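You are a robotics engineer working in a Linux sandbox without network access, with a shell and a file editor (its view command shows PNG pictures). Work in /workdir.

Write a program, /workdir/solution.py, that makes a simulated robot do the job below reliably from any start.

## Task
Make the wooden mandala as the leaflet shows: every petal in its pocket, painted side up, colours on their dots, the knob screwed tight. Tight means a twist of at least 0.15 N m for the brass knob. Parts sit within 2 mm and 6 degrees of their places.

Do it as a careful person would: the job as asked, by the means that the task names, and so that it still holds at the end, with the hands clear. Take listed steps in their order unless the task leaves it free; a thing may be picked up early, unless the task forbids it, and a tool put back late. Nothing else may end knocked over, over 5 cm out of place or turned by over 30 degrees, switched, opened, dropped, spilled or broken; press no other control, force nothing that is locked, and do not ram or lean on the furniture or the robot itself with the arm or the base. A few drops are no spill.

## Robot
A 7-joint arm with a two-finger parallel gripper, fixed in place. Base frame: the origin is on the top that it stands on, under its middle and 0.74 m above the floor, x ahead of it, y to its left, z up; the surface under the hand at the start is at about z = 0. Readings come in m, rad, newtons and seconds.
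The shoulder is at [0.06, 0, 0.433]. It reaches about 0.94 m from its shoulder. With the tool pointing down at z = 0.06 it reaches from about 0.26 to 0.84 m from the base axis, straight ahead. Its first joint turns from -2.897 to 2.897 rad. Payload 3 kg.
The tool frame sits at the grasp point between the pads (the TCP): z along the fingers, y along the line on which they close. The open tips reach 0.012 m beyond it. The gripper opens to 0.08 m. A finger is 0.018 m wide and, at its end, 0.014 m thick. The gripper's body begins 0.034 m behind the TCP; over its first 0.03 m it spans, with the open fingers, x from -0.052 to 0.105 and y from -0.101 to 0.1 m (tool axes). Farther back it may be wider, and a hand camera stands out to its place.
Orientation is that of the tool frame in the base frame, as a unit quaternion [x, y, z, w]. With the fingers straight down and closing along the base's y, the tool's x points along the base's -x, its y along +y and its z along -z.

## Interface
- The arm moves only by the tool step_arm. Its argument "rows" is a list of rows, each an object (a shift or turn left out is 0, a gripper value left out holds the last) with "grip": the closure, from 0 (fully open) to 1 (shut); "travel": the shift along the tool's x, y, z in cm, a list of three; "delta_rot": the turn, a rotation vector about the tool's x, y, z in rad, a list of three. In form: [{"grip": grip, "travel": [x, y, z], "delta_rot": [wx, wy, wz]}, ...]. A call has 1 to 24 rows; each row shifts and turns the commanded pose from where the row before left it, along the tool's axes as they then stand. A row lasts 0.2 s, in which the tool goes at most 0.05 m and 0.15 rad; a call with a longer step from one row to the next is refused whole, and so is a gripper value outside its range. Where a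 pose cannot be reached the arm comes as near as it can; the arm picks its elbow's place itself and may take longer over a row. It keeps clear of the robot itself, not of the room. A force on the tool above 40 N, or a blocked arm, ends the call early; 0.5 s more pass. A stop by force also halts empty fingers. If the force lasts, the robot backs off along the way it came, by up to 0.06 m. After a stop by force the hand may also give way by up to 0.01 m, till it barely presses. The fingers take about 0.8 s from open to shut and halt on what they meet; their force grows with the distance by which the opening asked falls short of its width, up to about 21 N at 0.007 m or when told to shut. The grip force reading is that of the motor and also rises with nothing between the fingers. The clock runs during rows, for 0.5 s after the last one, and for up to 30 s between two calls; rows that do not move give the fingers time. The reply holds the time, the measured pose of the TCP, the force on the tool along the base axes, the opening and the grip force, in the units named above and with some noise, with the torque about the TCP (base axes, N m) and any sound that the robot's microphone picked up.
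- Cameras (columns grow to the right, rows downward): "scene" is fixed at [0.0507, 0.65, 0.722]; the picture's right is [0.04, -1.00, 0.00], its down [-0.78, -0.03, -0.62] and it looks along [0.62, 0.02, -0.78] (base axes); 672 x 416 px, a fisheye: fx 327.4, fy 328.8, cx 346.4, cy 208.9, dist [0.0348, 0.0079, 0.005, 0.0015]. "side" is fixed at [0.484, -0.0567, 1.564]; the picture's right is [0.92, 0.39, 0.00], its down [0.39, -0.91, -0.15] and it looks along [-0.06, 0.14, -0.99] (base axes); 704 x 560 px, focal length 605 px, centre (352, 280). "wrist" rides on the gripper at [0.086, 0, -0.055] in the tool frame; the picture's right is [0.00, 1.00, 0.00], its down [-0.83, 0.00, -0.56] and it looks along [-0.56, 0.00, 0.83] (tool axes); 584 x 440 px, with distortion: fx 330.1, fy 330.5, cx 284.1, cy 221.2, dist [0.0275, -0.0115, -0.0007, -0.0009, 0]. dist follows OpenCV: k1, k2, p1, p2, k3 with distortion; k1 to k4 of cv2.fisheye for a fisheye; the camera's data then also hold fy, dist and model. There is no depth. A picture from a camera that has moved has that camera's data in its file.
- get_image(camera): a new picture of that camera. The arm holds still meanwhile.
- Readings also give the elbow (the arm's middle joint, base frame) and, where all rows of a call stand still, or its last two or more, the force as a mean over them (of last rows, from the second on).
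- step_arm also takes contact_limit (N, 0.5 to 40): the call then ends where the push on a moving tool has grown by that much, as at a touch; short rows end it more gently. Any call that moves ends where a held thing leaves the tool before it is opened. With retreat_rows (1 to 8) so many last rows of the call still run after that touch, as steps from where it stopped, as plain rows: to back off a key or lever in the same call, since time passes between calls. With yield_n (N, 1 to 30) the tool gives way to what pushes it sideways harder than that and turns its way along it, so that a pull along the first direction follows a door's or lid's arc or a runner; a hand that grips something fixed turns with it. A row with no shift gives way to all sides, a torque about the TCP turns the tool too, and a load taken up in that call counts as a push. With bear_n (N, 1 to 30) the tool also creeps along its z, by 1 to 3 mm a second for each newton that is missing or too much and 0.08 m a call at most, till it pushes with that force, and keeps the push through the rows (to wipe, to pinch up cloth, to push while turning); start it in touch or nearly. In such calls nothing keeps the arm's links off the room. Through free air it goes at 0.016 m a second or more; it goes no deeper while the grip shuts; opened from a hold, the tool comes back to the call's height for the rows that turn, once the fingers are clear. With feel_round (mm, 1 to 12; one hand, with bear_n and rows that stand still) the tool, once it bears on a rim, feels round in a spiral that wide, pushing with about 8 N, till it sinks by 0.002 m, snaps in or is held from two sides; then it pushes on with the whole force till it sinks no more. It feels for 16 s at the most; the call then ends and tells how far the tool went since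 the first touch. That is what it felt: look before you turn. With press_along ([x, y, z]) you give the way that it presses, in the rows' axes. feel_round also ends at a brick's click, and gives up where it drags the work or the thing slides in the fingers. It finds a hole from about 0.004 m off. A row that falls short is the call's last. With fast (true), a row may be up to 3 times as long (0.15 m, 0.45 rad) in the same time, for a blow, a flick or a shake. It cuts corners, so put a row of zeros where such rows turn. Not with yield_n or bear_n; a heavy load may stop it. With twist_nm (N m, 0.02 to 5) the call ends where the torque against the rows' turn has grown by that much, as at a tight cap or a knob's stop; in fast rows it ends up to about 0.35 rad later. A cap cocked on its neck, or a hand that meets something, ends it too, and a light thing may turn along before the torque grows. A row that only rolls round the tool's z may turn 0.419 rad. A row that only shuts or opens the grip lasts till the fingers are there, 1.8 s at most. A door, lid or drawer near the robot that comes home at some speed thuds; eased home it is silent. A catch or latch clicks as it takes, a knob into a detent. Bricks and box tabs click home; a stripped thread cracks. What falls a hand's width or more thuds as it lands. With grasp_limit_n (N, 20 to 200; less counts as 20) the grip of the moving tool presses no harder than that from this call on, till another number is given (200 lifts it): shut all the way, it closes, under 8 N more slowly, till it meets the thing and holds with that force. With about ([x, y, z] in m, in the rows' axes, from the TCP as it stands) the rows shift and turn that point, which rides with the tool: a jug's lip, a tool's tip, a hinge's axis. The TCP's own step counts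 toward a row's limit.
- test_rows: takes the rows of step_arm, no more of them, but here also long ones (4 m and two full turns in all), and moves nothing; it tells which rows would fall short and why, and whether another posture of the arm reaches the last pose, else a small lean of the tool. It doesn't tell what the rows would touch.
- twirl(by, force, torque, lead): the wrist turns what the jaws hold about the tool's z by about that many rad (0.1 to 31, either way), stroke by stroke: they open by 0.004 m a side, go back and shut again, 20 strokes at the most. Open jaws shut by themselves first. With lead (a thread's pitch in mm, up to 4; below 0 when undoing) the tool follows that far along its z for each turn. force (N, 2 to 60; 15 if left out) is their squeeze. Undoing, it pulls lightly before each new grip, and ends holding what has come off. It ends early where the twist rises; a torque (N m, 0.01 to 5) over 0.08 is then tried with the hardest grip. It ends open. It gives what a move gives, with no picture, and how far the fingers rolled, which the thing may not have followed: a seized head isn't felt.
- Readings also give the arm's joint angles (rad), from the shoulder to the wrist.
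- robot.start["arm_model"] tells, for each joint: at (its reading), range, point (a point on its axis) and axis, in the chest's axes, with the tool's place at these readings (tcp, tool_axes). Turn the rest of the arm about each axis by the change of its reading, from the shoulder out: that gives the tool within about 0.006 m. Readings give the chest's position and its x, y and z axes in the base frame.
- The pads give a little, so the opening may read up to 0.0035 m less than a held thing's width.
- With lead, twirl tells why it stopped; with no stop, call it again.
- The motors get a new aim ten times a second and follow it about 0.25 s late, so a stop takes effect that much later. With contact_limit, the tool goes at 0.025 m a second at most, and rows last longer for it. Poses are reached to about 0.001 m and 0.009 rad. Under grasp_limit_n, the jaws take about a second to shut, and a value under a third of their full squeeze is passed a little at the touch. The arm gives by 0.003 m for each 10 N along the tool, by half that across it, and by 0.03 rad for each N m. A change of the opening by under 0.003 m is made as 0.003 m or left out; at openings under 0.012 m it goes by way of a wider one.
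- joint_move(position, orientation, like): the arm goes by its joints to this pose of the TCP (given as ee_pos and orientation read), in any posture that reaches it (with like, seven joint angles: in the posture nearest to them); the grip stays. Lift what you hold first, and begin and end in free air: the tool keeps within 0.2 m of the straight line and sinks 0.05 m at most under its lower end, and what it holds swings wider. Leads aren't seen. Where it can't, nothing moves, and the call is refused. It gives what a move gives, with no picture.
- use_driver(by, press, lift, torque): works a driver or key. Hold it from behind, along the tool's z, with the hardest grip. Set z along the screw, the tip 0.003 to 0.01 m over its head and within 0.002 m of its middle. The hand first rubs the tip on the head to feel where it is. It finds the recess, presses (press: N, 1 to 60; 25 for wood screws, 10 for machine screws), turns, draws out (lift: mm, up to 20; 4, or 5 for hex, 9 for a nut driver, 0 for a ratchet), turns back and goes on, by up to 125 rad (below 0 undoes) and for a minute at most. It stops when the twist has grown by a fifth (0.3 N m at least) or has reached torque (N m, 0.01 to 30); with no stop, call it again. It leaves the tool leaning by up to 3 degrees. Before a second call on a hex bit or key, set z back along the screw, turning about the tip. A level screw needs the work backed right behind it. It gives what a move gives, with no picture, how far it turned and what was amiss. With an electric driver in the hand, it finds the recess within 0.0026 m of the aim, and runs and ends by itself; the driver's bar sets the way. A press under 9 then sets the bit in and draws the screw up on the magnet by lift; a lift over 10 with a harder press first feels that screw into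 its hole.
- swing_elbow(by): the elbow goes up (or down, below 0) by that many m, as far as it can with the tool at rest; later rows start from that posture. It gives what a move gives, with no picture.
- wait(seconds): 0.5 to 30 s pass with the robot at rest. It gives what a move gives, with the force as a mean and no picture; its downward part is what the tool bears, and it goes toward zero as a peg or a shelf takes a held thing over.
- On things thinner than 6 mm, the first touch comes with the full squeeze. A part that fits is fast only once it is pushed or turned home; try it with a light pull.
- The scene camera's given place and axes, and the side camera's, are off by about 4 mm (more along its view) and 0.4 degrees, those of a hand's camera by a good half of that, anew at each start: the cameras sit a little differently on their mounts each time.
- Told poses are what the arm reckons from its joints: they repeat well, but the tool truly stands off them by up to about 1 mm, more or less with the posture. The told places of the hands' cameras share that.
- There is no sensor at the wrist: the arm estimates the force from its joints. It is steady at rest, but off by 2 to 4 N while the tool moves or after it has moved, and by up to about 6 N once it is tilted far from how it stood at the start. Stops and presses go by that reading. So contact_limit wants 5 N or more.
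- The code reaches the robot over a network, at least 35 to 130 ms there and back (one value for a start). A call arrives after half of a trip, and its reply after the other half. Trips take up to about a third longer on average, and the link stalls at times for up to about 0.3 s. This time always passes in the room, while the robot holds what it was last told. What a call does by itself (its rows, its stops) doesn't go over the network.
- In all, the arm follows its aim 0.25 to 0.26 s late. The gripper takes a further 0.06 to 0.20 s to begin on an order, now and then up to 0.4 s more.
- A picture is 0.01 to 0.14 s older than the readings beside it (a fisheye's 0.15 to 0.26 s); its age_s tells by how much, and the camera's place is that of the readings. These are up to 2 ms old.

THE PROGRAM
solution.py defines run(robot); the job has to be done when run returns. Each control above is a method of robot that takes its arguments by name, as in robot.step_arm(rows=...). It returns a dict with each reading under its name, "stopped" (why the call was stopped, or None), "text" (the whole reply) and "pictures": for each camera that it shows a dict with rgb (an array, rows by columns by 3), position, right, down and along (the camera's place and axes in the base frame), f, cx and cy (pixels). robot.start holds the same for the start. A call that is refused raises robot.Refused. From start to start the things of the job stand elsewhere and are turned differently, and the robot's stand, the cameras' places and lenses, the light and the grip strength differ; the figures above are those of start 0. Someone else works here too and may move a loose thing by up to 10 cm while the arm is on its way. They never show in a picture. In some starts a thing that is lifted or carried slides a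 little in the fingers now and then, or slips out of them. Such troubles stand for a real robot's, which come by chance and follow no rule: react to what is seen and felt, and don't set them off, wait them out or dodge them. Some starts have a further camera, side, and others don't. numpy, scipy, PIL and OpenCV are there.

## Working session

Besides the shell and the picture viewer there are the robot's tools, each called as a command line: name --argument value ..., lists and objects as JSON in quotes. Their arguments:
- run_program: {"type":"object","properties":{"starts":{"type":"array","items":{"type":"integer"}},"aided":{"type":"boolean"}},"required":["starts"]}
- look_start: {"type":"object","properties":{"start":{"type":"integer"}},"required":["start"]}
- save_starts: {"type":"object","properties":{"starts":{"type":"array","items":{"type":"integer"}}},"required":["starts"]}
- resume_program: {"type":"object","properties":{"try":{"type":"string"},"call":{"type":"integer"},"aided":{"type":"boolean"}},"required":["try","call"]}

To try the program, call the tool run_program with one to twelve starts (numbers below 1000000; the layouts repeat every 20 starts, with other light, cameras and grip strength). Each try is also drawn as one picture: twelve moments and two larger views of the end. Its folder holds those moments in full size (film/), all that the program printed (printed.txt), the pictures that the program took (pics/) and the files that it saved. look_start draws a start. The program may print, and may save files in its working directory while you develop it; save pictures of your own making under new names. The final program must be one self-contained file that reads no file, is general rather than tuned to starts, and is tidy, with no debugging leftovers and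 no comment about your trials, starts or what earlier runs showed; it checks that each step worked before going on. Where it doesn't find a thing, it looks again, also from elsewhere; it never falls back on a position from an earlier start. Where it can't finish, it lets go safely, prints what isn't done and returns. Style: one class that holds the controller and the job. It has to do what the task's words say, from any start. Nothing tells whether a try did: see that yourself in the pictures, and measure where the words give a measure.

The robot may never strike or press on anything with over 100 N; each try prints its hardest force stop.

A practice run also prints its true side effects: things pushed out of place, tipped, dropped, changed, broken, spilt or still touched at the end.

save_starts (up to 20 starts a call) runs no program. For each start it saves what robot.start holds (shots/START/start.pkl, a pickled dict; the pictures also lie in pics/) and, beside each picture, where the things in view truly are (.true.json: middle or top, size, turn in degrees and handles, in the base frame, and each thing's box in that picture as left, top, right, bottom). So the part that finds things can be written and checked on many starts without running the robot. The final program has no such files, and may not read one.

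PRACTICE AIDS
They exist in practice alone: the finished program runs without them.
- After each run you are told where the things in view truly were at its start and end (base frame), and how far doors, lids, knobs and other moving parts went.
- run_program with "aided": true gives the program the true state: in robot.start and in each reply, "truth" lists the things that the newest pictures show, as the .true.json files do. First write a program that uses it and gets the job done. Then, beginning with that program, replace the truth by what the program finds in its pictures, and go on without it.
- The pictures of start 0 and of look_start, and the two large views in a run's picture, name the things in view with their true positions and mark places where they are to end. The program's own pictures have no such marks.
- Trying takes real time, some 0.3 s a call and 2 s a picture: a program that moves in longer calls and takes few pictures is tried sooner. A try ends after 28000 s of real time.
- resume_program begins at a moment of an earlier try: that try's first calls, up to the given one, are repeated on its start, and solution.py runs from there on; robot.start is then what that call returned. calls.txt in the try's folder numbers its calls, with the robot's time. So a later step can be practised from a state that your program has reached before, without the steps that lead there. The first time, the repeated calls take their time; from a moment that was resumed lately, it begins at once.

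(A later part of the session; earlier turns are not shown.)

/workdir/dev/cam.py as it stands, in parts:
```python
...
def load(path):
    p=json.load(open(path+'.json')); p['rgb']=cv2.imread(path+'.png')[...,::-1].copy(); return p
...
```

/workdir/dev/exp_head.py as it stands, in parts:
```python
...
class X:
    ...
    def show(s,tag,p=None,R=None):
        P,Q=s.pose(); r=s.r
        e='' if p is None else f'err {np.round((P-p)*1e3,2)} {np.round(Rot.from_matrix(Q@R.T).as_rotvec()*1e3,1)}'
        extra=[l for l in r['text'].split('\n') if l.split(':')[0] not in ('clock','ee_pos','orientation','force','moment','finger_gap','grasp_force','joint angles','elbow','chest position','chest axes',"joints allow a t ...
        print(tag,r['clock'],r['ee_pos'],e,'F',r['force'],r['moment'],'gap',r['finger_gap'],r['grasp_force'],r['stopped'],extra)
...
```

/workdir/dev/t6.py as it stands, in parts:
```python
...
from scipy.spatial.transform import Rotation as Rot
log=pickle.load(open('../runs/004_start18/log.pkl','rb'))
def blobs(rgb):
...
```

View /workdir/v/a.png

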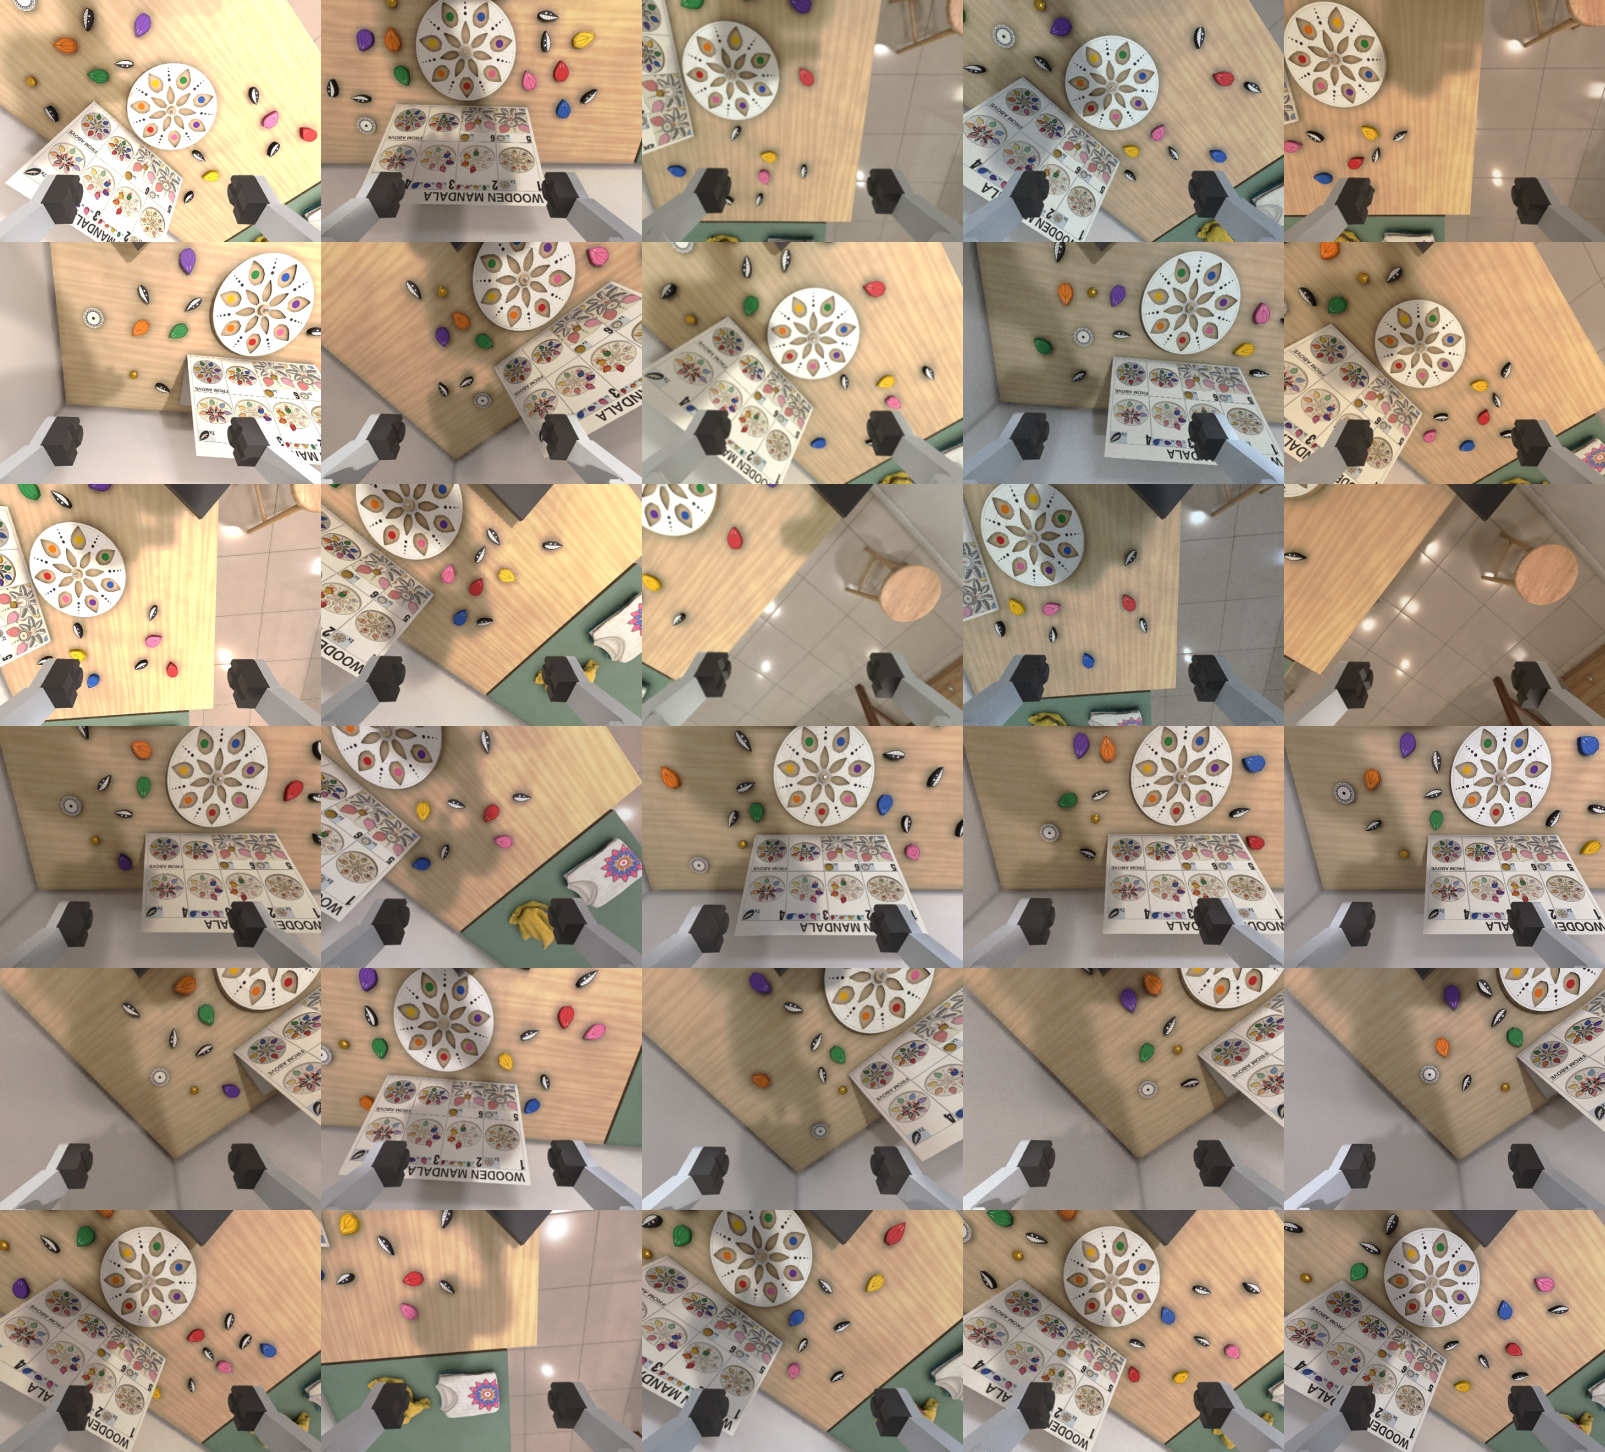

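```bash
mkdir -p /workdir/src; cd /workdir/src; cat > a_head.py <<'E'
"""Builds the wooden mandala with a 7-joint arm, guided by the camera on its wrist.

Lengths are in metres and angles in radians, except for outlines, which are listed in
millimetres. A pose is a 4 x 4 matrix in the base frame. A part's frame lies in the middle
of its foot, with z up and x toward its tip.
"""
import heapq
from types import SimpleNamespace

import cv2
import numpy as np
from scipy.ndimage import gaussian_filter1d, maximum_filter
from scipy.optimize import linear_sum_assignment
from scipy.spatial.transform import Rotation

UP = np.array([0.0, 0.0, 1.0])


# ---------------------------------------------------------------- poses

def turn(axis, angle):
    """Rotation matrices about a coordinate axis (0, 1, 2) for one angle or an array of them."""
    angle = np.asarray(angle, float)
    i, j = (axis + 1) % 3, (axis + 2) % 3
    matrix = np.zeros(angle.shape + (3, 3))
    matrix[..., axis, axis] = 1
    matrix[..., i, i] = matrix[..., j, j] = np.cos(angle)
    matrix[..., j, i] = np.sin(angle)
    matrix[..., i, j] = -np.sin(angle)
    return matrix


def pose_of(position=(0, 0, 0), rotation=np.eye(3)):
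    pose = np.eye(4)
    pose[:3, :3], pose[:3, 3] = rotation, position
    return pose


def flat(x, y, z, yaw=0.0):
    return pose_of((x, y, z), turn(2, yaw))


def nudge(pose, step):
    """The pose shifted by step[:3] and turned by step[3:], both in its own axes."""
    return pose @ pose_of(step[:3], cv2.Rodrigues(np.array(step[3:], float))[0])


def offset(pose, other):
    """The step that nudges a pose onto another."""
    between = np.linalg.inv(pose) @ other
    return np.r_[between[:3, 3], Rotation.from_matrix(between[:3, :3]).as_rotvec()]


def shifted(pose, shift):
    return pose_of(pose[:3, 3] + shift, pose[:3, :3])


def carry(pose, points):
    return points @ pose[:3, :3].T + pose[:3, 3]


def yaw_of(pose):
    return np.arctan2(pose[1, 0], pose[0, 0])


def lean_of(pose):
    return np.arccos(np.clip(pose[2, 2], -1, 1))


def apart(pose, other):
    """Level distance between two poses."""
    return np.linalg.norm(pose[:2, 3] - other[:2, 3])


def wrap(angle):
    return (angle + np.pi) % (2 * np.pi) - np.pi


def pointing_down(yaw, tilt=0.0):
    """Tool axes with the camera behind the fingers as seen along yaw, and raised by tilt."""
    return turn(2, yaw) @ turn(1, tilt) @ np.diag([-1.0, 1.0, -1.0])

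E
cat > b_things.py <<'E'

# ---------------------------------------------------------------- the things of the job

def leaf(*half):
    """A counter-clockwise outline from its half on the +y side, listed from foot to tip."""
    half = np.array(half, float) / 1000
    return np.vstack([half * [1, -1], half[half[:, 1] > 0][::-1]])


def circle(x, y, diameter, corners=16):
    angles = np.arange(corners) * 2 * np.pi / corners
    return (np.c_[np.cos(angles), np.sin(angles)] * diameter / 2 + [x, y]) / 1000


def line(*points):
    return np.array(points, float) / 1000


def around(outline, count):
    """Copies of an outline, turned evenly round the origin."""
    return [outline @ turn(2, 2 * np.pi * k / count)[:2, :2].T for k in range(count)]


def at_height(outline, z):
    return np.c_[outline, np.full(len(outline), z)]


def prism(outline, low, high):
    return np.vstack([at_height(outline, low), at_height(outline, high)])


def drawing(z, shade, marks, spacing):
    """A flat print at height z. Each mark is (outline, shade): a patch of that shade, or a thin
    dark line where the shade is None. It comes with points along all edges, their normals
    (toward the brighter side) and whether they lie on a line."""
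    points, normals, on_line = [], [], []
    for outline, inside in marks:
        path = outline if inside is None else np.vstack([outline, outline[:1]])
        for a, b in zip(path[:-1], path[1:]):
            length = np.linalg.norm(b - a)
            count = max(1, round(length / spacing))
            outward = np.array([b[1] - a[1], a[0] - b[0], 0]) / length
            for k in range(count):
                points.append(np.r_[a + (b - a) * (k + 0.5) / count, z])
                normals.append(outward if inside is None or inside < 0.8 else -outward)
                on_line.append(inside is None)
    return SimpleNamespace(z=z, shade=shade, marks=marks, points=np.array(points),
                           normals=np.array(normals), on_line=np.array(on_line))


POCKETS = 7
BOARD_RADIUS, BOARD_TOP, POCKET_FLOOR, HUB_TOP, STUD_TOP = 0.14, 0.023, 0.017, 0.036, 0.0565
OUTER_SEAT, INNER_SEAT, COLOUR_DOT = 0.1003, 0.0488, 0.0965
OUTER_POCKET = leaf((69.5, 9), (78, 16.5), (89.5, 21.4), (101.8, 20.6), (114, 14.8), (124, 7.5), (131.4, 1.8))
INNER_POCKET = leaf((21.5, 5.2), (29.5, 9.7), (39.2, 12.3), (50.2, 11.8), (61, 8.6), (70, 4.3), (76.5, 1.2))
BOARD = drawing(BOARD_TOP, 0.55, (
    [(circle(0, 0, 2000 * BOARD_RADIUS, 64), 1.0)]
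    + [(pocket, 0.5) for pocket in around(OUTER_POCKET @ turn(2, np.pi / POCKETS)[:2, :2].T, POCKETS)]
    + [(pocket, 0.5) for pocket in around(INNER_POCKET, POCKETS)]
    + [(dot, 0.2) for x, size in ((94, 8), (107, 6.2), (118, 4.6), (127, 3))
       for dot in around(circle(x, 0, size, 8), POCKETS)]), 0.005)
HUB = prism(circle(0, 0, 26), BOARD_TOP, HUB_TOP)
STUD = prism(circle(0, 0, 8), HUB_TOP, STUD_TOP)

PETAL_OUTLINE = leaf((-30.2, 8.7), (-21.5, 16.2), (-11, 20.6), (1.2, 19.8), (13, 14.2), (23, 7), (30.2, 1.5))
PETAL_BORDER = leaf((-28.6, 8.0), (-20.6, 14.8), (-10.7, 18.9), (0.8, 18.1), (12.2, 12.7), (22, 5.6), (28.5, 0.5))
PETAL_LEAF = line((-26.2, 4.7), (-21, 8.7), (-15, 11.3), (-8, 10.8), (-1, 7.7), (9.4, 0))
PETAL_PRINT = drawing(0.016, 0.5, (
    [(np.vstack([PETAL_BORDER, PETAL_BORDER[:1]]), None), (line((-27, 0), (27, 0)), None),
     (PETAL_LEAF, None), (PETAL_LEAF * [1, -1], None)]
    + [(circle(x, side * y, 2.5, 6), 1.0) for x, y in ((13.6, 4.15), (18.1, 3.5)) for side in (1, -1)]), 0.002)

DOTTED_OUTLINE = leaf((-26.6, 4.7), (-19, 8.8), (-9.5, 11.5), (1.3, 11), (11.5, 7.9), (20, 4), (26.6, 0.6))
DOTTED_PRINT = drawing(0.019, 0.2, (
    [(line((-24.9, 0), (-24.9, -3.8), (-18.4, -7.3), (-9.3, -9.9), (1, -9.4), (10.9, -6.4), (19.3, -2.6), (25, 0)), 1.0),
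     (circle(-9.8, 4.6, 5.5, 10), 1.0), (circle(3.1, 4.4, 4.4, 10), 1.0)]
    + [(line(a, b), None) for a, b in (((-20.6, 0), (-14.6, -8.6)), ((-13.3, 0), (-7.4, -9.8)), ((-5.9, 0), (0.3, -9.4)),
                                       ((1.6, 0), (7.6, -7.2)), ((9, 0), (12.6, -5.4)))]), 0.0015)

DISC_OUTLINE = circle(0, 0, 58, 24)
DISC_RING = circle(0, 0, 38.8, 42)
DISC_PRINT = drawing(0.012, 1.0, (
    [(np.vstack([DISC_RING, DISC_RING[:1]]), None), (circle(0, 0, 9.2), 0.5)]
    + [(dot, 0.2) for dot in around(circle(22.3, 0, 3.2, 6), 14)]
    + [(arc, None) for arc in around(np.roll(circle(22.3, 0, 9.4, 12), 3, axis=0)[:7], 14)]), 0.003)

KNOB_OUTLINE = circle(0, 0, 28, 24)
KNOB_BODY = np.vstack([at_height(KNOB_OUTLINE * size, z) for size, z in
                       ((1, 0), (1, 0.0105), (0.85, 0.0135), (0.6, 0.0156), (0.25, 0.0168))])

COLOURS = {'green': (48, 115, 57), 'yellow': (181, 135, 16), 'orange': (159, 77, 17), 'red': (142, 30, 29),
           'pink': (188, 88, 115), 'purple': (100, 55, 130), 'blue': (51, 85, 152)}

SHEET_WIDTH, SHEET_LENGTH, SHEET_SLOPE, SHEET_FOOT = 0.423, 0.303, np.radians(60), 0.195

E
cat > c_vision.py <<'E'

# ---------------------------------------------------------------- pictures

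def make_view(picture, mount):
    """A wrist picture with its camera, whose told pose is corrected by the step mount."""
    u, _, vt = np.linalg.svd(np.array([picture['right'], picture['down'], picture['along']], float).T)
    told = pose_of(picture['position'], u @ vt)
    rgb = np.asarray(picture['rgb'], np.float32)
    hidden = np.ones(rgb.shape[:2], np.uint8)
    hidden[3:-3, 3:-3] = 0
    return SimpleNamespace(rgb=rgb, told=told, camera=nudge(told, mount), hidden=hidden,
                           focal=np.array([picture['f'], picture.get('fy', picture['f'])]),
                           centre=np.array([picture['cx'], picture['cy']]),
                           dist=np.r_[picture.get('dist', []), np.zeros(5)][:5])


def project(view, points, camera=None):
    camera = view.camera if camera is None else camera
    local = (points - camera[:3, 3]) @ camera[:3, :3]
    depth = np.maximum(local[..., 2], 1e-3)
    x, y = local[..., 0] / depth, local[..., 1] / depth
    k1, k2, p1, p2, k3 = view.dist
    r2 = np.minimum(x * x + y * y, 2.0)
    radial = 1 + r2 * (k1 + r2 * (k2 + r2 * k3))
    twist = 2 * np.clip(x * y, -1, 1)
    u = x * radial + p1 * twist + p2 * (r2 + 2 * np.minimum(x * x, 2))
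    v = y * radial + p2 * twist + p1 * (r2 + 2 * np.minimum(y * y, 2))
    return np.stack([u, v], -1) * view.focal + view.centre


def sample(image, pixels, mode=cv2.INTER_LINEAR):
    pixels = np.clip(pixels, -9, 9999).astype(np.float32)
    if pixels.ndim == 2:
        return sample(image, pixels[None], mode)[0]
    return cv2.remap(image, pixels, None, mode, borderMode=cv2.BORDER_REPLICATE)


def covered(view, solids, margin=3):
    """The view with the pixels that these convex solids cover marked as hidden."""
    hidden = view.hidden.copy()
    for corners in solids:
        ahead = (corners - view.camera[:3, 3]) @ view.camera[:3, 2] > 0.005
        if ahead.sum() > 2:
            hull = cv2.convexHull(np.clip(project(view, corners[ahead]), -9000, 9000).round().astype(np.int32))
            cv2.fillConvexPoly(hidden, hull, 1)
            cv2.polylines(hidden, [hull], True, 1, 2 * margin + 1)
    return SimpleNamespace(**{**vars(view), 'hidden': hidden})


def shown(view, points):
    return sample(view.hidden, project(view, points), cv2.INTER_NEAREST) == 0


def plan_view(view, plane, half, cell):
    """The picture laid onto the x-y plane of a pose: colours, what is in sight, and the cells' places."""
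    steps = np.arange(-round(half / cell), round(half / cell) + 1) * cell
    x, y = np.meshgrid(steps, steps)
    places = carry(plane, np.stack([x, y, np.zeros_like(x)], -1))
    pixels = project(view, places)
    blur = 0.4 * cell * view.focal[0] / np.linalg.norm(plane[:3, 3] - view.camera[:3, 3])
    rgb = cv2.GaussianBlur(view.rgb, (0, 0), blur) if blur > 0.5 else view.rgb
    return sample(rgb, pixels), sample(view.hidden, pixels, cv2.INTER_NEAREST) == 0, places


def grey(rgb, weights=(0.35, 0.35, 0.3)):
    return np.log(rgb @ np.array(weights, np.float32) + 12)


def detail(image, seen, fine, coarse):
    """What is left of an image without its grain and its slow changes of light."""
    seen = seen.astype(np.float32)
    sharp, soft = (cv2.GaussianBlur(image * seen, (0, 0), s) / (cv2.GaussianBlur(seen, (0, 0), s) + 1e-4)
                   for s in (fine, coarse))
    return (sharp - soft) * seen


def painted(art, yaw, half, cell):
    """A print, turned by yaw, as grey() would show it in a plan view."""
    size, fine = 2 * round(half / cell) + 1, 4
    image = np.full((size * fine, size * fine), art.shade, np.float32)
    for outline, shade in art.marks:
        corners = (outline @ turn(2, yaw)[:2, :2].T / cell + size / 2) * fine - 0.5
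        corners = [np.round(corners * 16).astype(np.int32)]
        if shade is None:
            cv2.polylines(image, corners, False, 0.15, max(1, round(0.0006 / cell * fine)), shift=4)
        else:
            cv2.fillPoly(image, corners, shade, shift=4)
    return np.log(cv2.resize(image, (size, size), interpolation=cv2.INTER_AREA))


def search(view, art, rim, near, reach, cell, yaws, weights=(0.35, 0.35, 0.3), coarse=4):
    """The best match of a print, within the outline rim, in the plane of the pose near: (score, pose)."""
    half = np.linalg.norm(rim, axis=1).max() + cell
    rgb, seen, places = plan_view(view, nudge(near, [0, 0, art.z, 0, 0, 0]), round(half / cell) * cell + reach, cell)
    image = detail(grey(rgb, weights), seen, 0.8, coarse)
    best = (-1.0, near)
    for yaw in yaws:
        template = painted(art, yaw, half, cell)
        inside = np.zeros_like(template)
        cv2.fillPoly(inside, [np.round(rim @ turn(2, yaw)[:2, :2].T / cell + len(inside) // 2).astype(np.int32)], 1)
        template = detail(template, np.ones_like(inside), 0.8, coarse) * inside
        power = cv2.matchTemplate(image * image, inside, cv2.TM_CCORR) + 1e-4 * inside.sum()
        score = cv2.matchTemplate(image, template, cv2.TM_CCORR) / np.sqrt(power * (template ** 2).sum())
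        _, top, _, (column, row) = cv2.minMaxLoc(score)
        if top > best[0]:
            x, y = (np.array([column, row]) - len(score) // 2) * cell
            best = (top, near @ flat(x, y, 0, yaw))
    return best


def find_edges(view, image, art, pose, reach):
    """Looks across each edge of a print for its image, up to reach pixels away.

    Gives the print's points that were found, their pixels and normals in the picture, and how
    many points were in sight."""
    points = carry(pose, art.points)
    pixels = project(view, points)
    normals = art.normals @ pose[:3, :3].T
    along = project(view, points + 1e-4 * getattr(art, 'tangents', np.cross(art.normals, UP)) @ pose[:3, :3].T) - pixels
    along /= np.linalg.norm(along, axis=1, keepdims=True) + 1e-12
    across = along[:, ::-1] * [1, -1]
    across *= np.sign(((project(view, points + 1e-4 * normals) - pixels) * across).sum(1))[:, None]
    steps = np.arange(-reach - 3, reach + 3.1, 0.5)
    rungs = pixels[:, None] + steps[:, None] * across[:, None]
    profile = sum(sample(image, rungs + side * along[:, None], cv2.INTER_CUBIC) for side in (-0.8, 0, 0.8)) / 3
    response = np.where(art.on_line[:, None], 9 * gaussian_filter1d(profile, 2.0, order=2, mode='nearest', truncate=6),
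                        4 * gaussian_filter1d(profile, 1.5, order=1, mode='nearest'))[:, 5:-5]
    steps = steps[5:-5]
    index = (response * np.exp(-0.5 * (steps / reach) ** 2))[:, 1:-1].argmax(1) + 1
    rows = np.arange(len(index))
    for _ in range(2):
        index = np.clip(index + np.stack([response[rows, index + k] for k in (-1, 0, 1)]).argmax(0) - 1, 1, len(steps) - 2)
    before, peak, after = (response[rows, index + k] for k in (-1, 0, 1))
    shift = steps[index] + 0.25 * (before - after) / np.minimum(before - 2 * peak + after, -1e-9)
    in_sight = sample(view.hidden, pixels, cv2.INTER_NEAREST) == 0
    good = in_sight & (peak > 0.04) & (peak >= before) & (peak >= after)
    return SimpleNamespace(points=art.points[good], pixels=(pixels + shift[:, None] * across)[good],
                           normals=across[good], in_sight=in_sight.sum())


def edge_errors(view, edges, pose, camera=None):
    return ((project(view, carry(pose, edges.points), camera) - edges.pixels) * edges.normals).sum(1)


def solve(errors, step, spread, tolerance):
    """Robust least squares on pixel errors, with a prior of the given spread round a zero step."""
    for _ in range(4):
        now = errors(step)
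        slope = np.array([errors(step + 1e-6 * unit) - now for unit in np.eye(len(step))]).T / 1e-6
        weighted = slope.T / (1 + (now / tolerance) ** 2) / (2 * tolerance) ** 2
        step = step - np.linalg.solve(weighted @ slope + np.diag(spread ** -2), weighted @ now + step / spread ** 2)
    return step


def refine(view, image, art, guess, spread, reaches=(5, 3, 2)):
    """Fits a print to a picture, from a guess that is good to spread: (share of edges that fit, pose).

    art may be a function that gives the edges for a pose."""
    step = np.zeros(6)
    for reach in reaches:
        pose = nudge(guess, step)
        edges = find_edges(view, image, art(pose) if callable(art) else art, pose, reach)
        if len(edges.points) < 12:
            return 0.0, guess
        step = solve(lambda s: edge_errors(view, edges, nudge(guess, s)), step, np.asarray(spread), reach / 6)
    pose = nudge(guess, step)
    return (np.abs(edge_errors(view, edges, pose)) < 0.8).sum() / edges.in_sight, pose

E
cd ../dev; cat > lib.py <<'E'
import sys,glob,pickle,time,json
for f in sorted(glob.glob('/workdir/src/[a-y]_*.py')): exec(compile(open(f).read(),f,'exec'))
np.set_printoptions(suppress=True,linewidth=200,precision=4)
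def save(path,rgb): cv2.imwrite(path,np.ascontiguousarray(np.clip(rgb,0,255).astype(np.uint8)[...,::-1]))
def logof(run): return pickle.load(open(f'/workdir/runs/{run}/log.pkl','rb'))
def toolpose(r): return pose_of(r['ee_pos'],Rotation.from_quat(r['orientation']).as_matrix())
def overlay(view,items,scale=2):
    im=cv2.resize(np.clip(view.rgb*(1-0.3*view.hidden[...,None]),0,255).astype(np.uint8),None,fx=scale,fy=scale,interpolation=cv2.INTER_CUBIC)
    for pts in items:
        for u in project(view,pts): cv2.circle(im,tuple(np.clip(np.round(((u+.5)*scale-.5)*16),-1e6,1e6).astype(int).tolist()),12,(0,255,255),-1,cv2.LINE_AA,4)
    return im
def sheet(ims,n,path='/workdir/v/a.png'):
    ims=list(ims)
    while len(ims)%n: ims.append(ims[0]*0)
    save(path,np.vstack([np.hstack(ims[k:k+n]) for k in range(0,len(ims),n)]))
def truth(n): return json.load(open(f'/workdir/shots/{n%20}/pics/000_side.true.json'))['things']
E
cat > u1.py <<'E'
from lib import *
def fingers(tool,gap):
    out=[]
    for s in (1,-1):
        out.append(carry(tool,np.array([(x,s*(gap/2+y),z) for x in(-.009,.009) for y,z in((0,.012),(.014,.012),(0,-.008),(.016,-.008))])))
        out.append(carry(tool,np.array([(x,s*(gap/2+y),z) for x in(-.011,.011) for y,z in((0,-.006),(.016,-.006),(0.006,-.036),(.027,-.036))])))
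    return out
if __name__=='__main__':
  ims=[]
  for n in range(20,30):
    for l in logof(f'008_start{n}'):
        v=make_view(l[2],np.zeros(6)); v=covered(v,fingers(toolpose(l[1]),l[1]['finger_gap']),6)
        t=time.time()
        s,p=search(v,BOARD,circle(0,0,296,32),flat(0.35,0,0),0.5,0.003,np.arange(12)*2*np.pi/7/12,(0,0.2,0.8),5)
        t1=time.time()
        q,p2=refine(v,grey(v.rgb,(0,0.2,0.8)),BOARD,p,[.01,.01,.005,.005,.005,.1],(4,3,2))
        print(n,round(s,2),round(q,2),p2[:3,3],round(np.degrees(yaw_of(p2)),1),round(t1-t,2),round(time.time()-t1,2))
        if l[0]=='first 0' and n in (20,23,26,27): ims.append(overlay(v,[carry(p2,BOARD.points)],1.4))
  sheet(ims,2)
E
python u1.py
```

```text
20 0.78 1.0 [0.4715 0.0463 0.0052] 32.0 0.23 0.04
20 0.76 1.0 [0.4725 0.0482 0.0049] 32.0 0.2 0.04
20 0.8 1.0 [0.4726 0.0445 0.005 ] 32.0 0.18 0.04
21 0.89 1.0 [ 0.3015 -0.0333 -0.0008] 25.5 0.18 0.04
21 0.83 1.0 [ 0.3    -0.0328 -0.001 ] 25.5 0.17 0.04
21 0.76 1.0 [ 0.3028 -0.0327 -0.0012] 25.5 0.19 0.04
22 0.89 0.96 [ 0.3657 -0.1992 -0.0021] 38.4 0.22 0.04
22 0.89 0.97 [ 0.3688 -0.1983 -0.0004] 38.4 0.23 0.05
22 0.53 0.94 [ 0.3645 -0.2004 -0.0015] 38.5 0.2 0.04
23 0.83 1.0 [ 0.4017 -0.0247  0.0008] 31.9 0.27 0.05
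23 0.8 1.0 [ 0.4019 -0.023   0.0001] 31.9 0.21 0.04
23 0.82 0.99 [ 0.4027 -0.0262  0.0014] 31.9 0.18 0.04
24 0.88 1.0 [ 0.3207 -0.3007  0.0008] 38.6 0.26 0.04
24 0.9 1.0 [ 0.3207 -0.3016  0.001 ] 38.5 0.19 0.04
24 0.23 0.05 [0.2773 0.163  0.0032] 12.8 0.19 0.03
25 0.88 1.0 [ 0.3019  0.1709 -0.0004] 25.6 0.18 0.04
25 0.45 1.0 [0.3025 0.1698 0.0004] 25.7 0.19 0.04
25 0.9 1.0 [ 0.3002  0.1707 -0.0008] 25.6 0.2 0.04
26 0.62 1.0 [ 0.1902 -0.2344  0.0003] 32.3 0.17 0.04
26 0.78 0.99 [ 0.1901 -0.2326  0.0004] 32.2 0.2 0.03
26 0.18 0.05 [0.3737 0.137  0.002 ] -1.1 0.18 0.03
27 0.87 1.0 [0.2992 0.0696 0.0043] 25.9 0.18 0.04
27 0.64 1.0 [0.2998 0.0712 0.0057] 25.9 0.17 0.03
27 0.84 1.0 [0.2999 0.0682 0.004 ] 25.9 0.19 0.04
28 0.86 1.0 [0.2987 0.1716 0.0004] 25.5 0.18 0.04
28 0.44 1.0 [0.3015 0.1726 0.0013] 25.6 0.16 0.03
28 0.9 1.0 [0.297  0.1687 0.0004] 25.5 0.14 0.04
29 0.86 1.0 [ 0.3038  0.1704 -0.0027] 25.6 0.19 0.05
29 0.45 1.0 [ 0.3041  0.1689 -0.0013] 25.7 0.19 0.04
29 0.89 1.0 [ 0.3033  0.1731 -0.0032] 25.6 0.17 0.04
```

View /workdir/v/a.png

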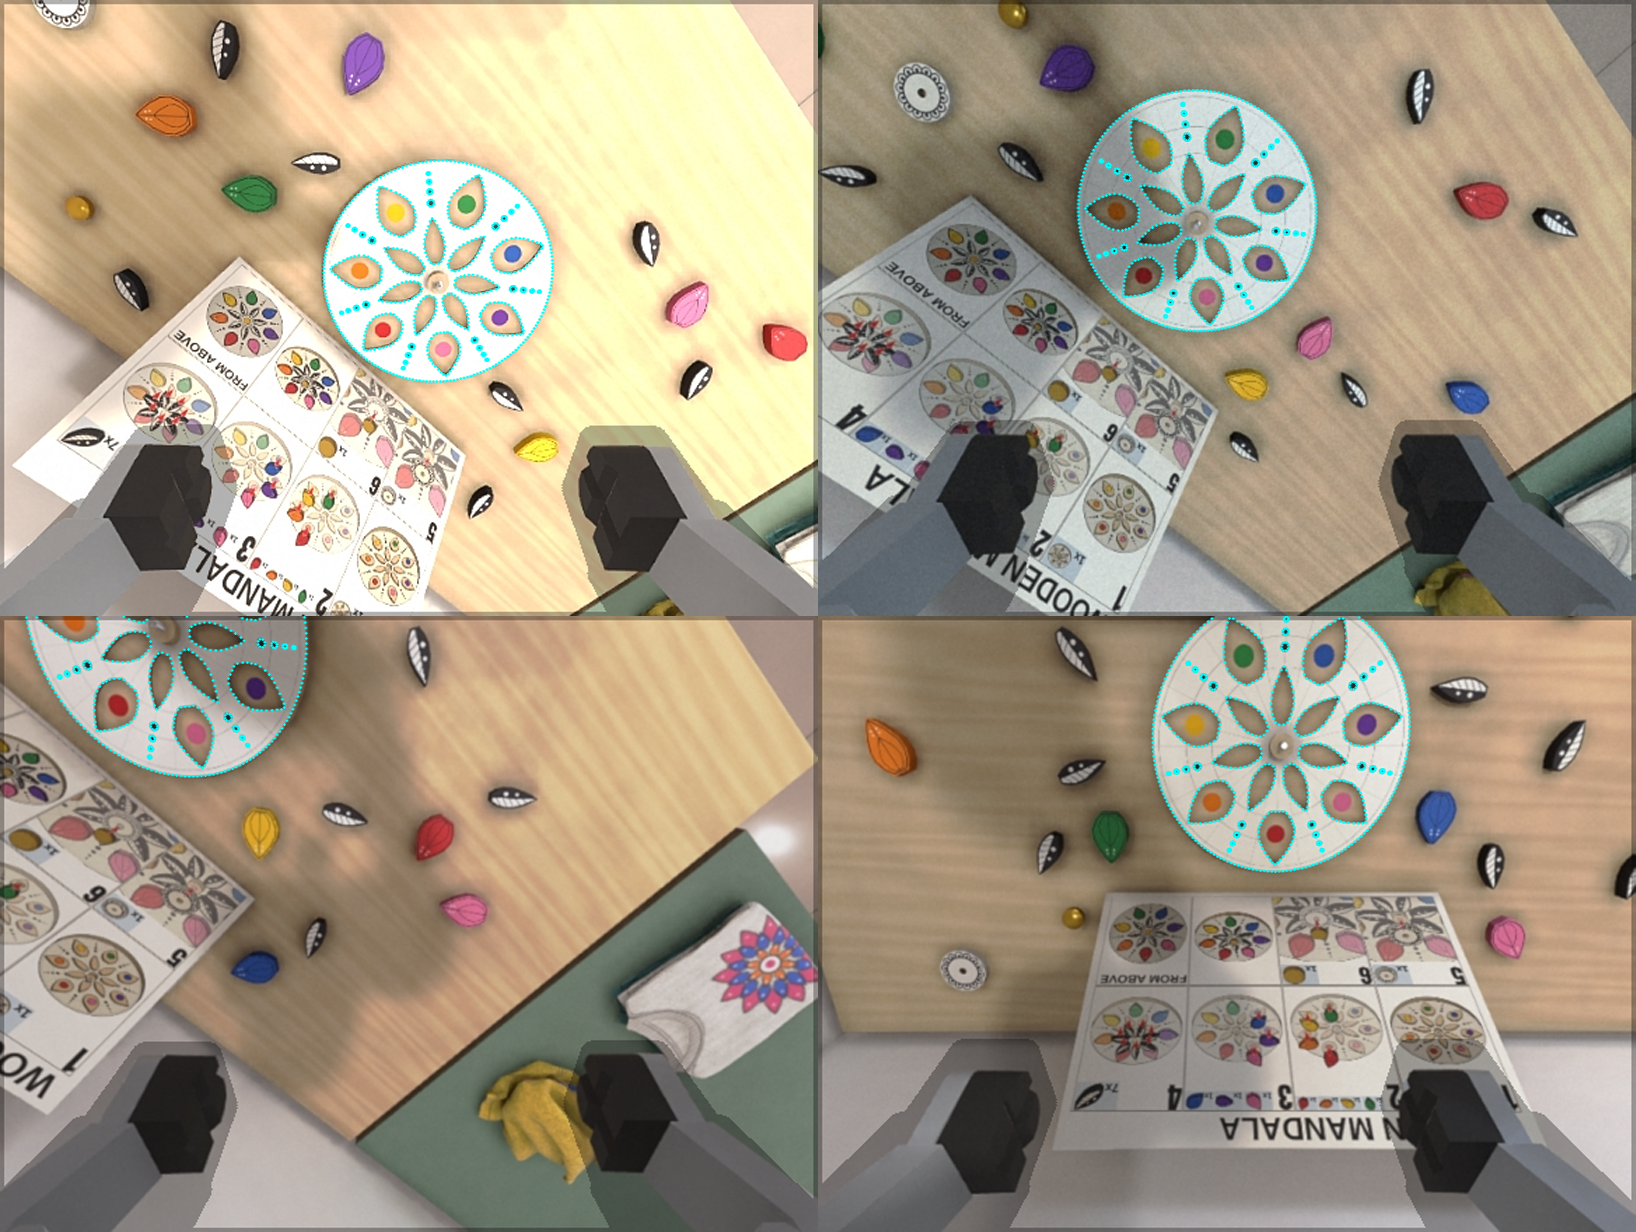

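```bash
cd /workdir/src; python - <<'E'
import re
s=open('c_vision.py').read()
s=s.replace('''def grey(rgb, weights=(0.35, 0.35, 0.3)):
    return np.log(rgb @ np.array(weights, np.float32) + 12)
''','''def grey(rgb):
    return rgb.mean(-1) + 12


def bluish(rgb):
    """Brightness in the colours that best tell white paint from wood."""
    return 0.25 * rgb[..., 1] + 0.75 * rgb[..., 2] + 12


def blueness(rgb):
    """Blue against red: high on white, lower on wood, lowest on brass, and the same in shadow."""
    return (rgb[..., 2] + 8) / (rgb[..., 0] + 8)
''')
s=s.replace("def search(view, art, rim, near, reach, cell, yaws, weights=(0.35, 0.35, 0.3), coarse=4):","def search(view, channel, art, rim, near, reach, cell, yaws, coarse=4):")
s=s.replace("detail(grey(rgb, weights), seen","detail(np.log(channel(rgb)), seen")
s=s.replace("as grey() would show it in a plan view.","as the logarithm of its brightness in a plan view.")
s=s.replace("getattr(art, 'tangents', np.cross(art.normals, UP))","art.tangents")
s=s.replace("for side in (-0.8, 0, 0.8)) / 3\n","for side in (-0.8, 0, 0.8))\n    profile /= profile.mean(1, keepdims=True)\n")
open('c_vision.py','w').write(s)
s=open('b_things.py').read()
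s=s.replace('''    return SimpleNamespace(z=z, shade=shade, marks=marks, points=np.array(points),
                           normals=np.array(normals), on_line=np.array(on_line))''','''    return SimpleNamespace(z=z, shade=shade, marks=marks, points=np.array(points), normals=np.array(normals),
                           tangents=np.cross(normals, UP), on_line=np.array(on_line))''')
open('b_things.py','w').write(s)
E
cd ../dev; cat >> lib.py <<'E'
def fingers0(tool,gap):
    out=[]
    for s in (1,-1):
        out.append(carry(tool,np.array([(x,s*(gap/2+y),z) for x in(-.009,.009) for y,z in((0,.012),(.014,.012),(0,-.008),(.016,-.008))])))
        out.append(carry(tool,np.array([(x,s*(gap/2+y),z) for x in(-.011,.011) for y,z in((0,-.006),(.016,-.006),(0.01,-.045),(.032,-.045))])))
    return out
def calib(views,board,mount=np.zeros(6),reaches=(6,3,2)):
    step=np.r_[np.zeros(6),mount]
    for reach in reaches:
        pose=nudge(board,step[:6])
        for v in views: v.camera=nudge(v.told,step[6:])
        E=[find_edges(v,bluish(v.rgb),BOARD,refine(v,bluish(v.rgb),BOARD,pose,[.01,.01,.005,.005,.005,.05],(reach,3))[1],2) for v in views]
        f=lambda s: np.concatenate([edge_errors(v,e,nudge(board,s[:6]),nudge(v.told,s[6:])) for v,e in zip(views,E)])
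        step=solve(f,step,np.array([.02,.02,.005,1e-5,1e-5,.1,.005,.005,.005,.01,.01,.01]),reach/2)
    for v in views: v.camera=nudge(v.told,step[6:])
    return nudge(board,step[:6]),step[6:],f(step).std()
E
cat > u2.py <<'E'
from lib import *
log=logof('004_start18')
def V(i,m=np.zeros(6)):
    l=log[i]; return covered(make_view(l[2],m),fingers0(toolpose(l[1]),l[1]['finger_gap']),6)
s,b=search(V(0),bluish,BOARD,circle(0,0,296,32),flat(0.35,0,0),0.5,0.003,np.arange(12)*2*np.pi/7/12,5)
for idx in ([0,1,2,3,4,5,6,7,8,9,10,11],[1,4,6,7,9],[2,4,6,7,10],[2,4,5,7],[1,5,7,10],[3,4,7,9,10],[0,4,6,7]):
    t=time.time(); B,m,r=calib([V(i) for i in idx],b,reaches=(10,4,2))
    print(idx,B[:3,3]*1e3,np.round(yaw_of(B),4),m*1e3,round(r,2),round(time.time()-t,2))
B,m,r=calib([V(i) for i in range(12)],b,reaches=(10,4,2))
pickle.dump((B,m),open('cal18.pkl','wb'))
for i in range(18):
    v=covered(V(i,m),[carry(B,HUB),carry(B,STUD)])
    q,p=refine(v,bluish(v.rgb),BOARD,B,[.005,.005,.001,.003,.003,.05])
    q2,p2=refine(v,bluish(v.rgb),BOARD,B,[.005,.005,.00001,.00001,.00001,.05])
    e=find_edges(v,bluish(v.rgb),BOARD,p,2)
    print(i,round(q,2),offset(B,p)*1e3,offset(B,p2)[[0,1,5]]*1e3,edge_errors(v,e,p).std().round(2),e.in_sight)
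E
python u2.py
```

```text
[0, 1, 2, 3, 4, 5, 6, 7, 8, 9, 10, 11] [404.9007  48.8032  -0.2034] 0.5725 [-2.3388  1.4905  5.494  -0.3933  9.0493 -9.0912] 0.45 1.99
[1, 4, 6, 7, 9] [404.8974  48.7083  -0.3323] 0.5693 [-2.3354  1.5324  5.7459 -0.5525  8.6133 -5.7672] 0.34 0.78
[2, 4, 6, 7, 10] [405.0124  48.8529  -0.6005] 0.5633 [-1.5018  1.5357  5.8779 -0.1525  5.2257 -0.5125] 0.3 0.75
[2, 4, 5, 7] [405.0976  48.9202  -0.1562] 0.5643 [-1.5326  1.7361  5.4879  0.1284  5.5091 -1.5205] 0.59 0.59
[1, 5, 7, 10] [404.922   48.9958   0.7052] 0.5755 [ -2.9433   2.0391   4.8595   0.4514  11.2971 -11.4241] 0.44 0.6
[3, 4, 7, 9, 10] [404.9396  48.6906  -2.2631] 0.5632 [-1.4062  0.5873  7.3026 -0.1469  5.1878 -0.525 ] 0.26 0.82
[0, 4, 6, 7] [405.      48.7579  -0.7069] 0.5749 [ -3.1617   1.4191   6.1269  -0.6688  12.1207 -10.1119] 0.28 0.58
0 1.0 [-0.1055 -0.4359  0.105   0.7796 -0.1169 -0.0844] [-0.0986 -0.4354 -0.1111] 0.14 822
1 1.0 [-0.2007  0.0787 -0.0764  2.0495 -2.2005 -0.6826] [-0.1896  0.0842 -0.6295] 0.16 822
2 1.0 [-0.0313  0.0032 -0.1974  4.0275  0.0594 -0.6855] [-0.0252  0.0194 -0.5903] 0.22 731
3 0.99 [ 0.1859  0.0237 -0.1493  1.4045  0.7483  0.1705] [0.1545 0.0098 0.0259] 0.22 752
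4 1.0 [-0.1234 -0.3681 -0.2399 -1.7737 -1.0675  0.1112] [-0.1506 -0.4403  0.5517] 0.19 813
5 0.99 [ 0.6775  0.3732  0.5362 -1.703  -1.4575  0.3103] [0.8962 0.417  0.8178] 0.2 796
6 0.99 [ 0.1617  0.3409  0.0958 -1.4119  1.6442  0.248 ] [0.1703 0.304  0.8128] 0.21 776
7 0.99 [ 0.0151  0.3086  0.1855 -0.6537  1.7837  0.0663] [-0.0032  0.2439  0.5103] 0.21 779
8 0.98 [-0.1389  0.0332 -0.0489 -2.4616  0.0275  0.1633] [-0.1203  0.0339 -0.0224] 0.24 727
9 0.99 [-0.1594 -0.1281  0.2065 -0.6672  0.8286 -0.0888] [-0.2247 -0.1407 -0.1742] 0.2 785
10 1.0 [-0.0706 -0.0755  0.0468 -0.0762 -0.402   0.343 ] [-0.0686 -0.0604  0.4319] 0.2 809
11 0.96 [ 0.0088 -0.061  -0.1085  3.4767  0.7736  0.0732] [-0.0128 -0.0389 -0.038 ] 0.29 601
12 0.92 [ 0.1222 -0.5874 -0.0667  2.5228 -0.291   0.1541] [ 0.1096 -0.5799  0.0322] 0.31 375
13 0.93 [ 0.668  -0.4443 -0.4144  3.1303  0.6108 -0.2631] [ 0.6771 -0.4604 -0.1408] 0.32 355
14 0.92 [ 0.6953  0.3304 -0.3977  3.3761  0.6662 -0.0898] [ 0.6285  0.32   -0.5267] 0.34 379
15 0.9 [ 0.0024  0.0706 -0.2556  2.5634 -0.118   0.3095] [-0.0472  0.0352  0.0308] 0.35 416
16 0.97 [ 0.2332 -0.0306 -0.0337 -3.7761 -1.4332 -0.5685] [ 0.202  -0.0793  1.2565] 0.3 698
17 0.95 [-0.1769  0.2195 -0.0642 -3.2953  2.2458  0.0551] [-0.2557  0.2068  2.0935] 0.32 666
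```

```bash
cd /workdir/dev; cat >> lib.py <<'E'
def calib(views,board,mount=np.zeros(6)):
    E=[]
    for v in views:
        im=bluish(v.rgb); q,p=refine(v,im,BOARD,board,[.01,.01,.005,.01,.01,.05],(12,5,2)); E.append(find_edges(v,im,BOARD,p,2))
    f=lambda s: np.concatenate([edge_errors(v,e,nudge(board,s[:6]),nudge(nudge(v.told,s[6:12]),s[12+6*i:18+6*i])) for i,(v,e) in enumerate(zip(views,E))])
    sp=np.r_[[.02,.02,.002,1e-5,1e-5,.1,.004,.004,.004,.006,.006,.006],[3e-4,3e-4,3e-4,6e-4,6e-4,6e-4]*len(views)]
    step=np.zeros(len(sp))
    for tol in (3,0.4): step=solve(f,step,sp,tol)
    for v in views: v.camera=nudge(v.told,step[6:12])
    return nudge(board,step[:6]),step[6:12],f(step).std()
def backproject(v,pose,z,uv):
    K=np.array([[v.focal[0],0,v.centre[0]],[0,v.focal[1],v.centre[1]],[0,0,1]])
    n=cv2.undistortPoints(uv.reshape(-1,1,2).astype(float),K,v.dist).reshape(-1,2); c=np.linalg.inv(pose)@v.camera
    r=np.c_[n,np.ones(len(n))]@c[:3,:3].T; return (c[:3,3]+r*((z-c[2,3])/r[:,2])[:,None])[:,:2]
def segdist(P,path):
    a,b=path[:-1],path[1:]; d=b-a; t=np.clip(((P[:,None]-a)*d).sum(2)/(d*d).sum(1),0,1); w=P[:,None]-a-t[...,None]*d
    D=np.linalg.norm(w,axis=2); j=D.argmin(1); i=np.arange(len(P)); return D[i,j]*np.sign(w[i,j,0]*d[j,1]-w[i,j,1]*d[j,0])
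E
cat > u2.py <<'E'
from lib import *
from scipy.optimize import least_squares
log=logof('004_start18')
def V(i,m=np.zeros(6)):
    l=log[i]; return covered(make_view(l[2],m),fingers0(toolpose(l[1]),l[1]['finger_gap']),6)
s,b=search(V(0),bluish,BOARD,circle(0,0,296,32),flat(0.35,0,0),0.5,0.003,np.arange(12)*2*np.pi/7/12,5)
for idx in ([1,4,6,7,9],[2,4,6,7,10],[2,4,5,7],[1,5,7,10],[3,4,7,9,10],[0,4,6,7],[0,12,13,14,16,17],list(range(18))):
    t=time.time(); B,m,r=calib([V(i) for i in idx],b)
    print(idx,B[:3,3]*1e3,np.round(yaw_of(B),4),m*1e3,round(r,2),round(time.time()-t,2))
pickle.dump((B,m),open('cal18.pkl','wb'))
dense=drawing(BOARD.z,.5,BOARD.marks,0.001); P=[]
for i in list(range(2,16)):
    v=covered(V(i,m),[carry(B,HUB),carry(B,STUD)]); im=bluish(v.rgb)
    q,p=refine(v,im,BOARD,B,[.005,.005,.001,.003,.003,.05]); e=find_edges(v,im,dense,p,3); P.append(backproject(v,p,BOARD.z,e.pixels))
P=np.vstack(P)*1e3; r=np.hypot(*P.T); a=np.arctan2(P[:,1],P[:,0])
print('rim',np.median(r[r>138]))
for name,O,a0 in(('outer',OUTER_POCKET,np.pi/7),('inner',INNER_POCKET,0)):
    aa=(a-a0+np.pi/7)%(2*np.pi/7)-np.pi/7; Q=np.c_[r*np.cos(aa),r*np.sin(aa)]
    cl=lambda o:np.vstack([o,o[:1]]); Q1=Q[abs(segdist(Q,cl(O*1e3)))<1.2]
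    x0=(O[7:][::-1]*1e3).ravel()
    s=least_squares(lambda x:np.r_[segdist(Q1,cl(leaf(*x.reshape(-1,2))*1e3)),(x-x0)*.3],x0,loss='soft_l1',f_scale=.1)
    print(name,np.round(s.x.reshape(-1,2),2).tolist(),s.fun.std())
for x,d in((94,8),(107,6.2),(118,4.6),(127,3)):
    Q1=Q[abs(np.hypot(Q[:,0]-x,Q[:,1])-d/2)<1]; s=least_squares(lambda c:np.hypot(Q1[:,0]-c[0],Q1[:,1]-c[1])-c[2]/2,[x,0,d],loss='soft_l1',f_scale=.1); print(s.x)
E
python u2.py
```

```text
[1, 4, 6, 7, 9] [404.9268  48.8432  -0.1656] 0.563 [-1.4256  1.7116  5.5513 -0.0194  5.1209 -0.3003] 0.21 0.74
[2, 4, 6, 7, 10] [404.9921  48.9632  -0.4734] 0.562 [-1.3331  1.55    5.793  -0.3462  4.6371  0.6695] 0.22 0.69
[2, 4, 5, 7] [405.0566  49.0574  -0.0282] 0.5622 [-1.3137  1.6794  5.4042  0.015   4.678   0.4639] 0.22 0.51
[1, 5, 7, 10] [404.9572  49.0395   0.5141] 0.5635 [-1.425   1.8866  4.954   0.4373  5.319  -0.6442] 0.2 0.47
[3, 4, 7, 9, 10] [404.9552  48.8709  -0.9837] 0.5611 [-1.1043  1.2069  6.2203 -0.2063  3.8653  1.2847] 0.21 0.82
[0, 4, 6, 7] [405.1011  48.882   -0.325 ] 0.5663 [-1.8143  1.6991  5.7778 -0.2905  7.2706 -2.8517] 0.2 0.61
[0, 12, 13, 14, 16, 17] [404.5519  49.061   -0.2393] 0.5628 [-1.2214  1.2623  5.3437 -0.3005  5.325   0.1531] 0.3 0.93
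[0, 1, 2, 3, 4, 5, 6, 7, 8, 9, 10, 11, 12, 13, 14, 15, 16, 17] [404.9133  48.9712  -0.2347] 0.5627 [-1.4073  1.5365  5.4715  0.0022  4.9719  0.1252] 0.25 6.11
rim 139.9164168819414
outer [[69.46, 9.04], [78.48, 16.98], [89.47, 21.5], [101.84, 20.59], [114.05, 14.7], [124.04, 7.81], [131.29, 1.68]] 0.08034507962480356
inner [[21.51, 5.23], [29.38, 9.67], [39.21, 12.29], [50.17, 11.8], [61.07, 8.46], [69.81, 4.6], [76.33, 1.07]] 0.06983033166341426
[93.9514 -0.0011  8.1076]
[106.904    0.0046   6.1424]
[117.944    0.0051   4.3082]
[126.9346  -0.0044   2.8046]
```

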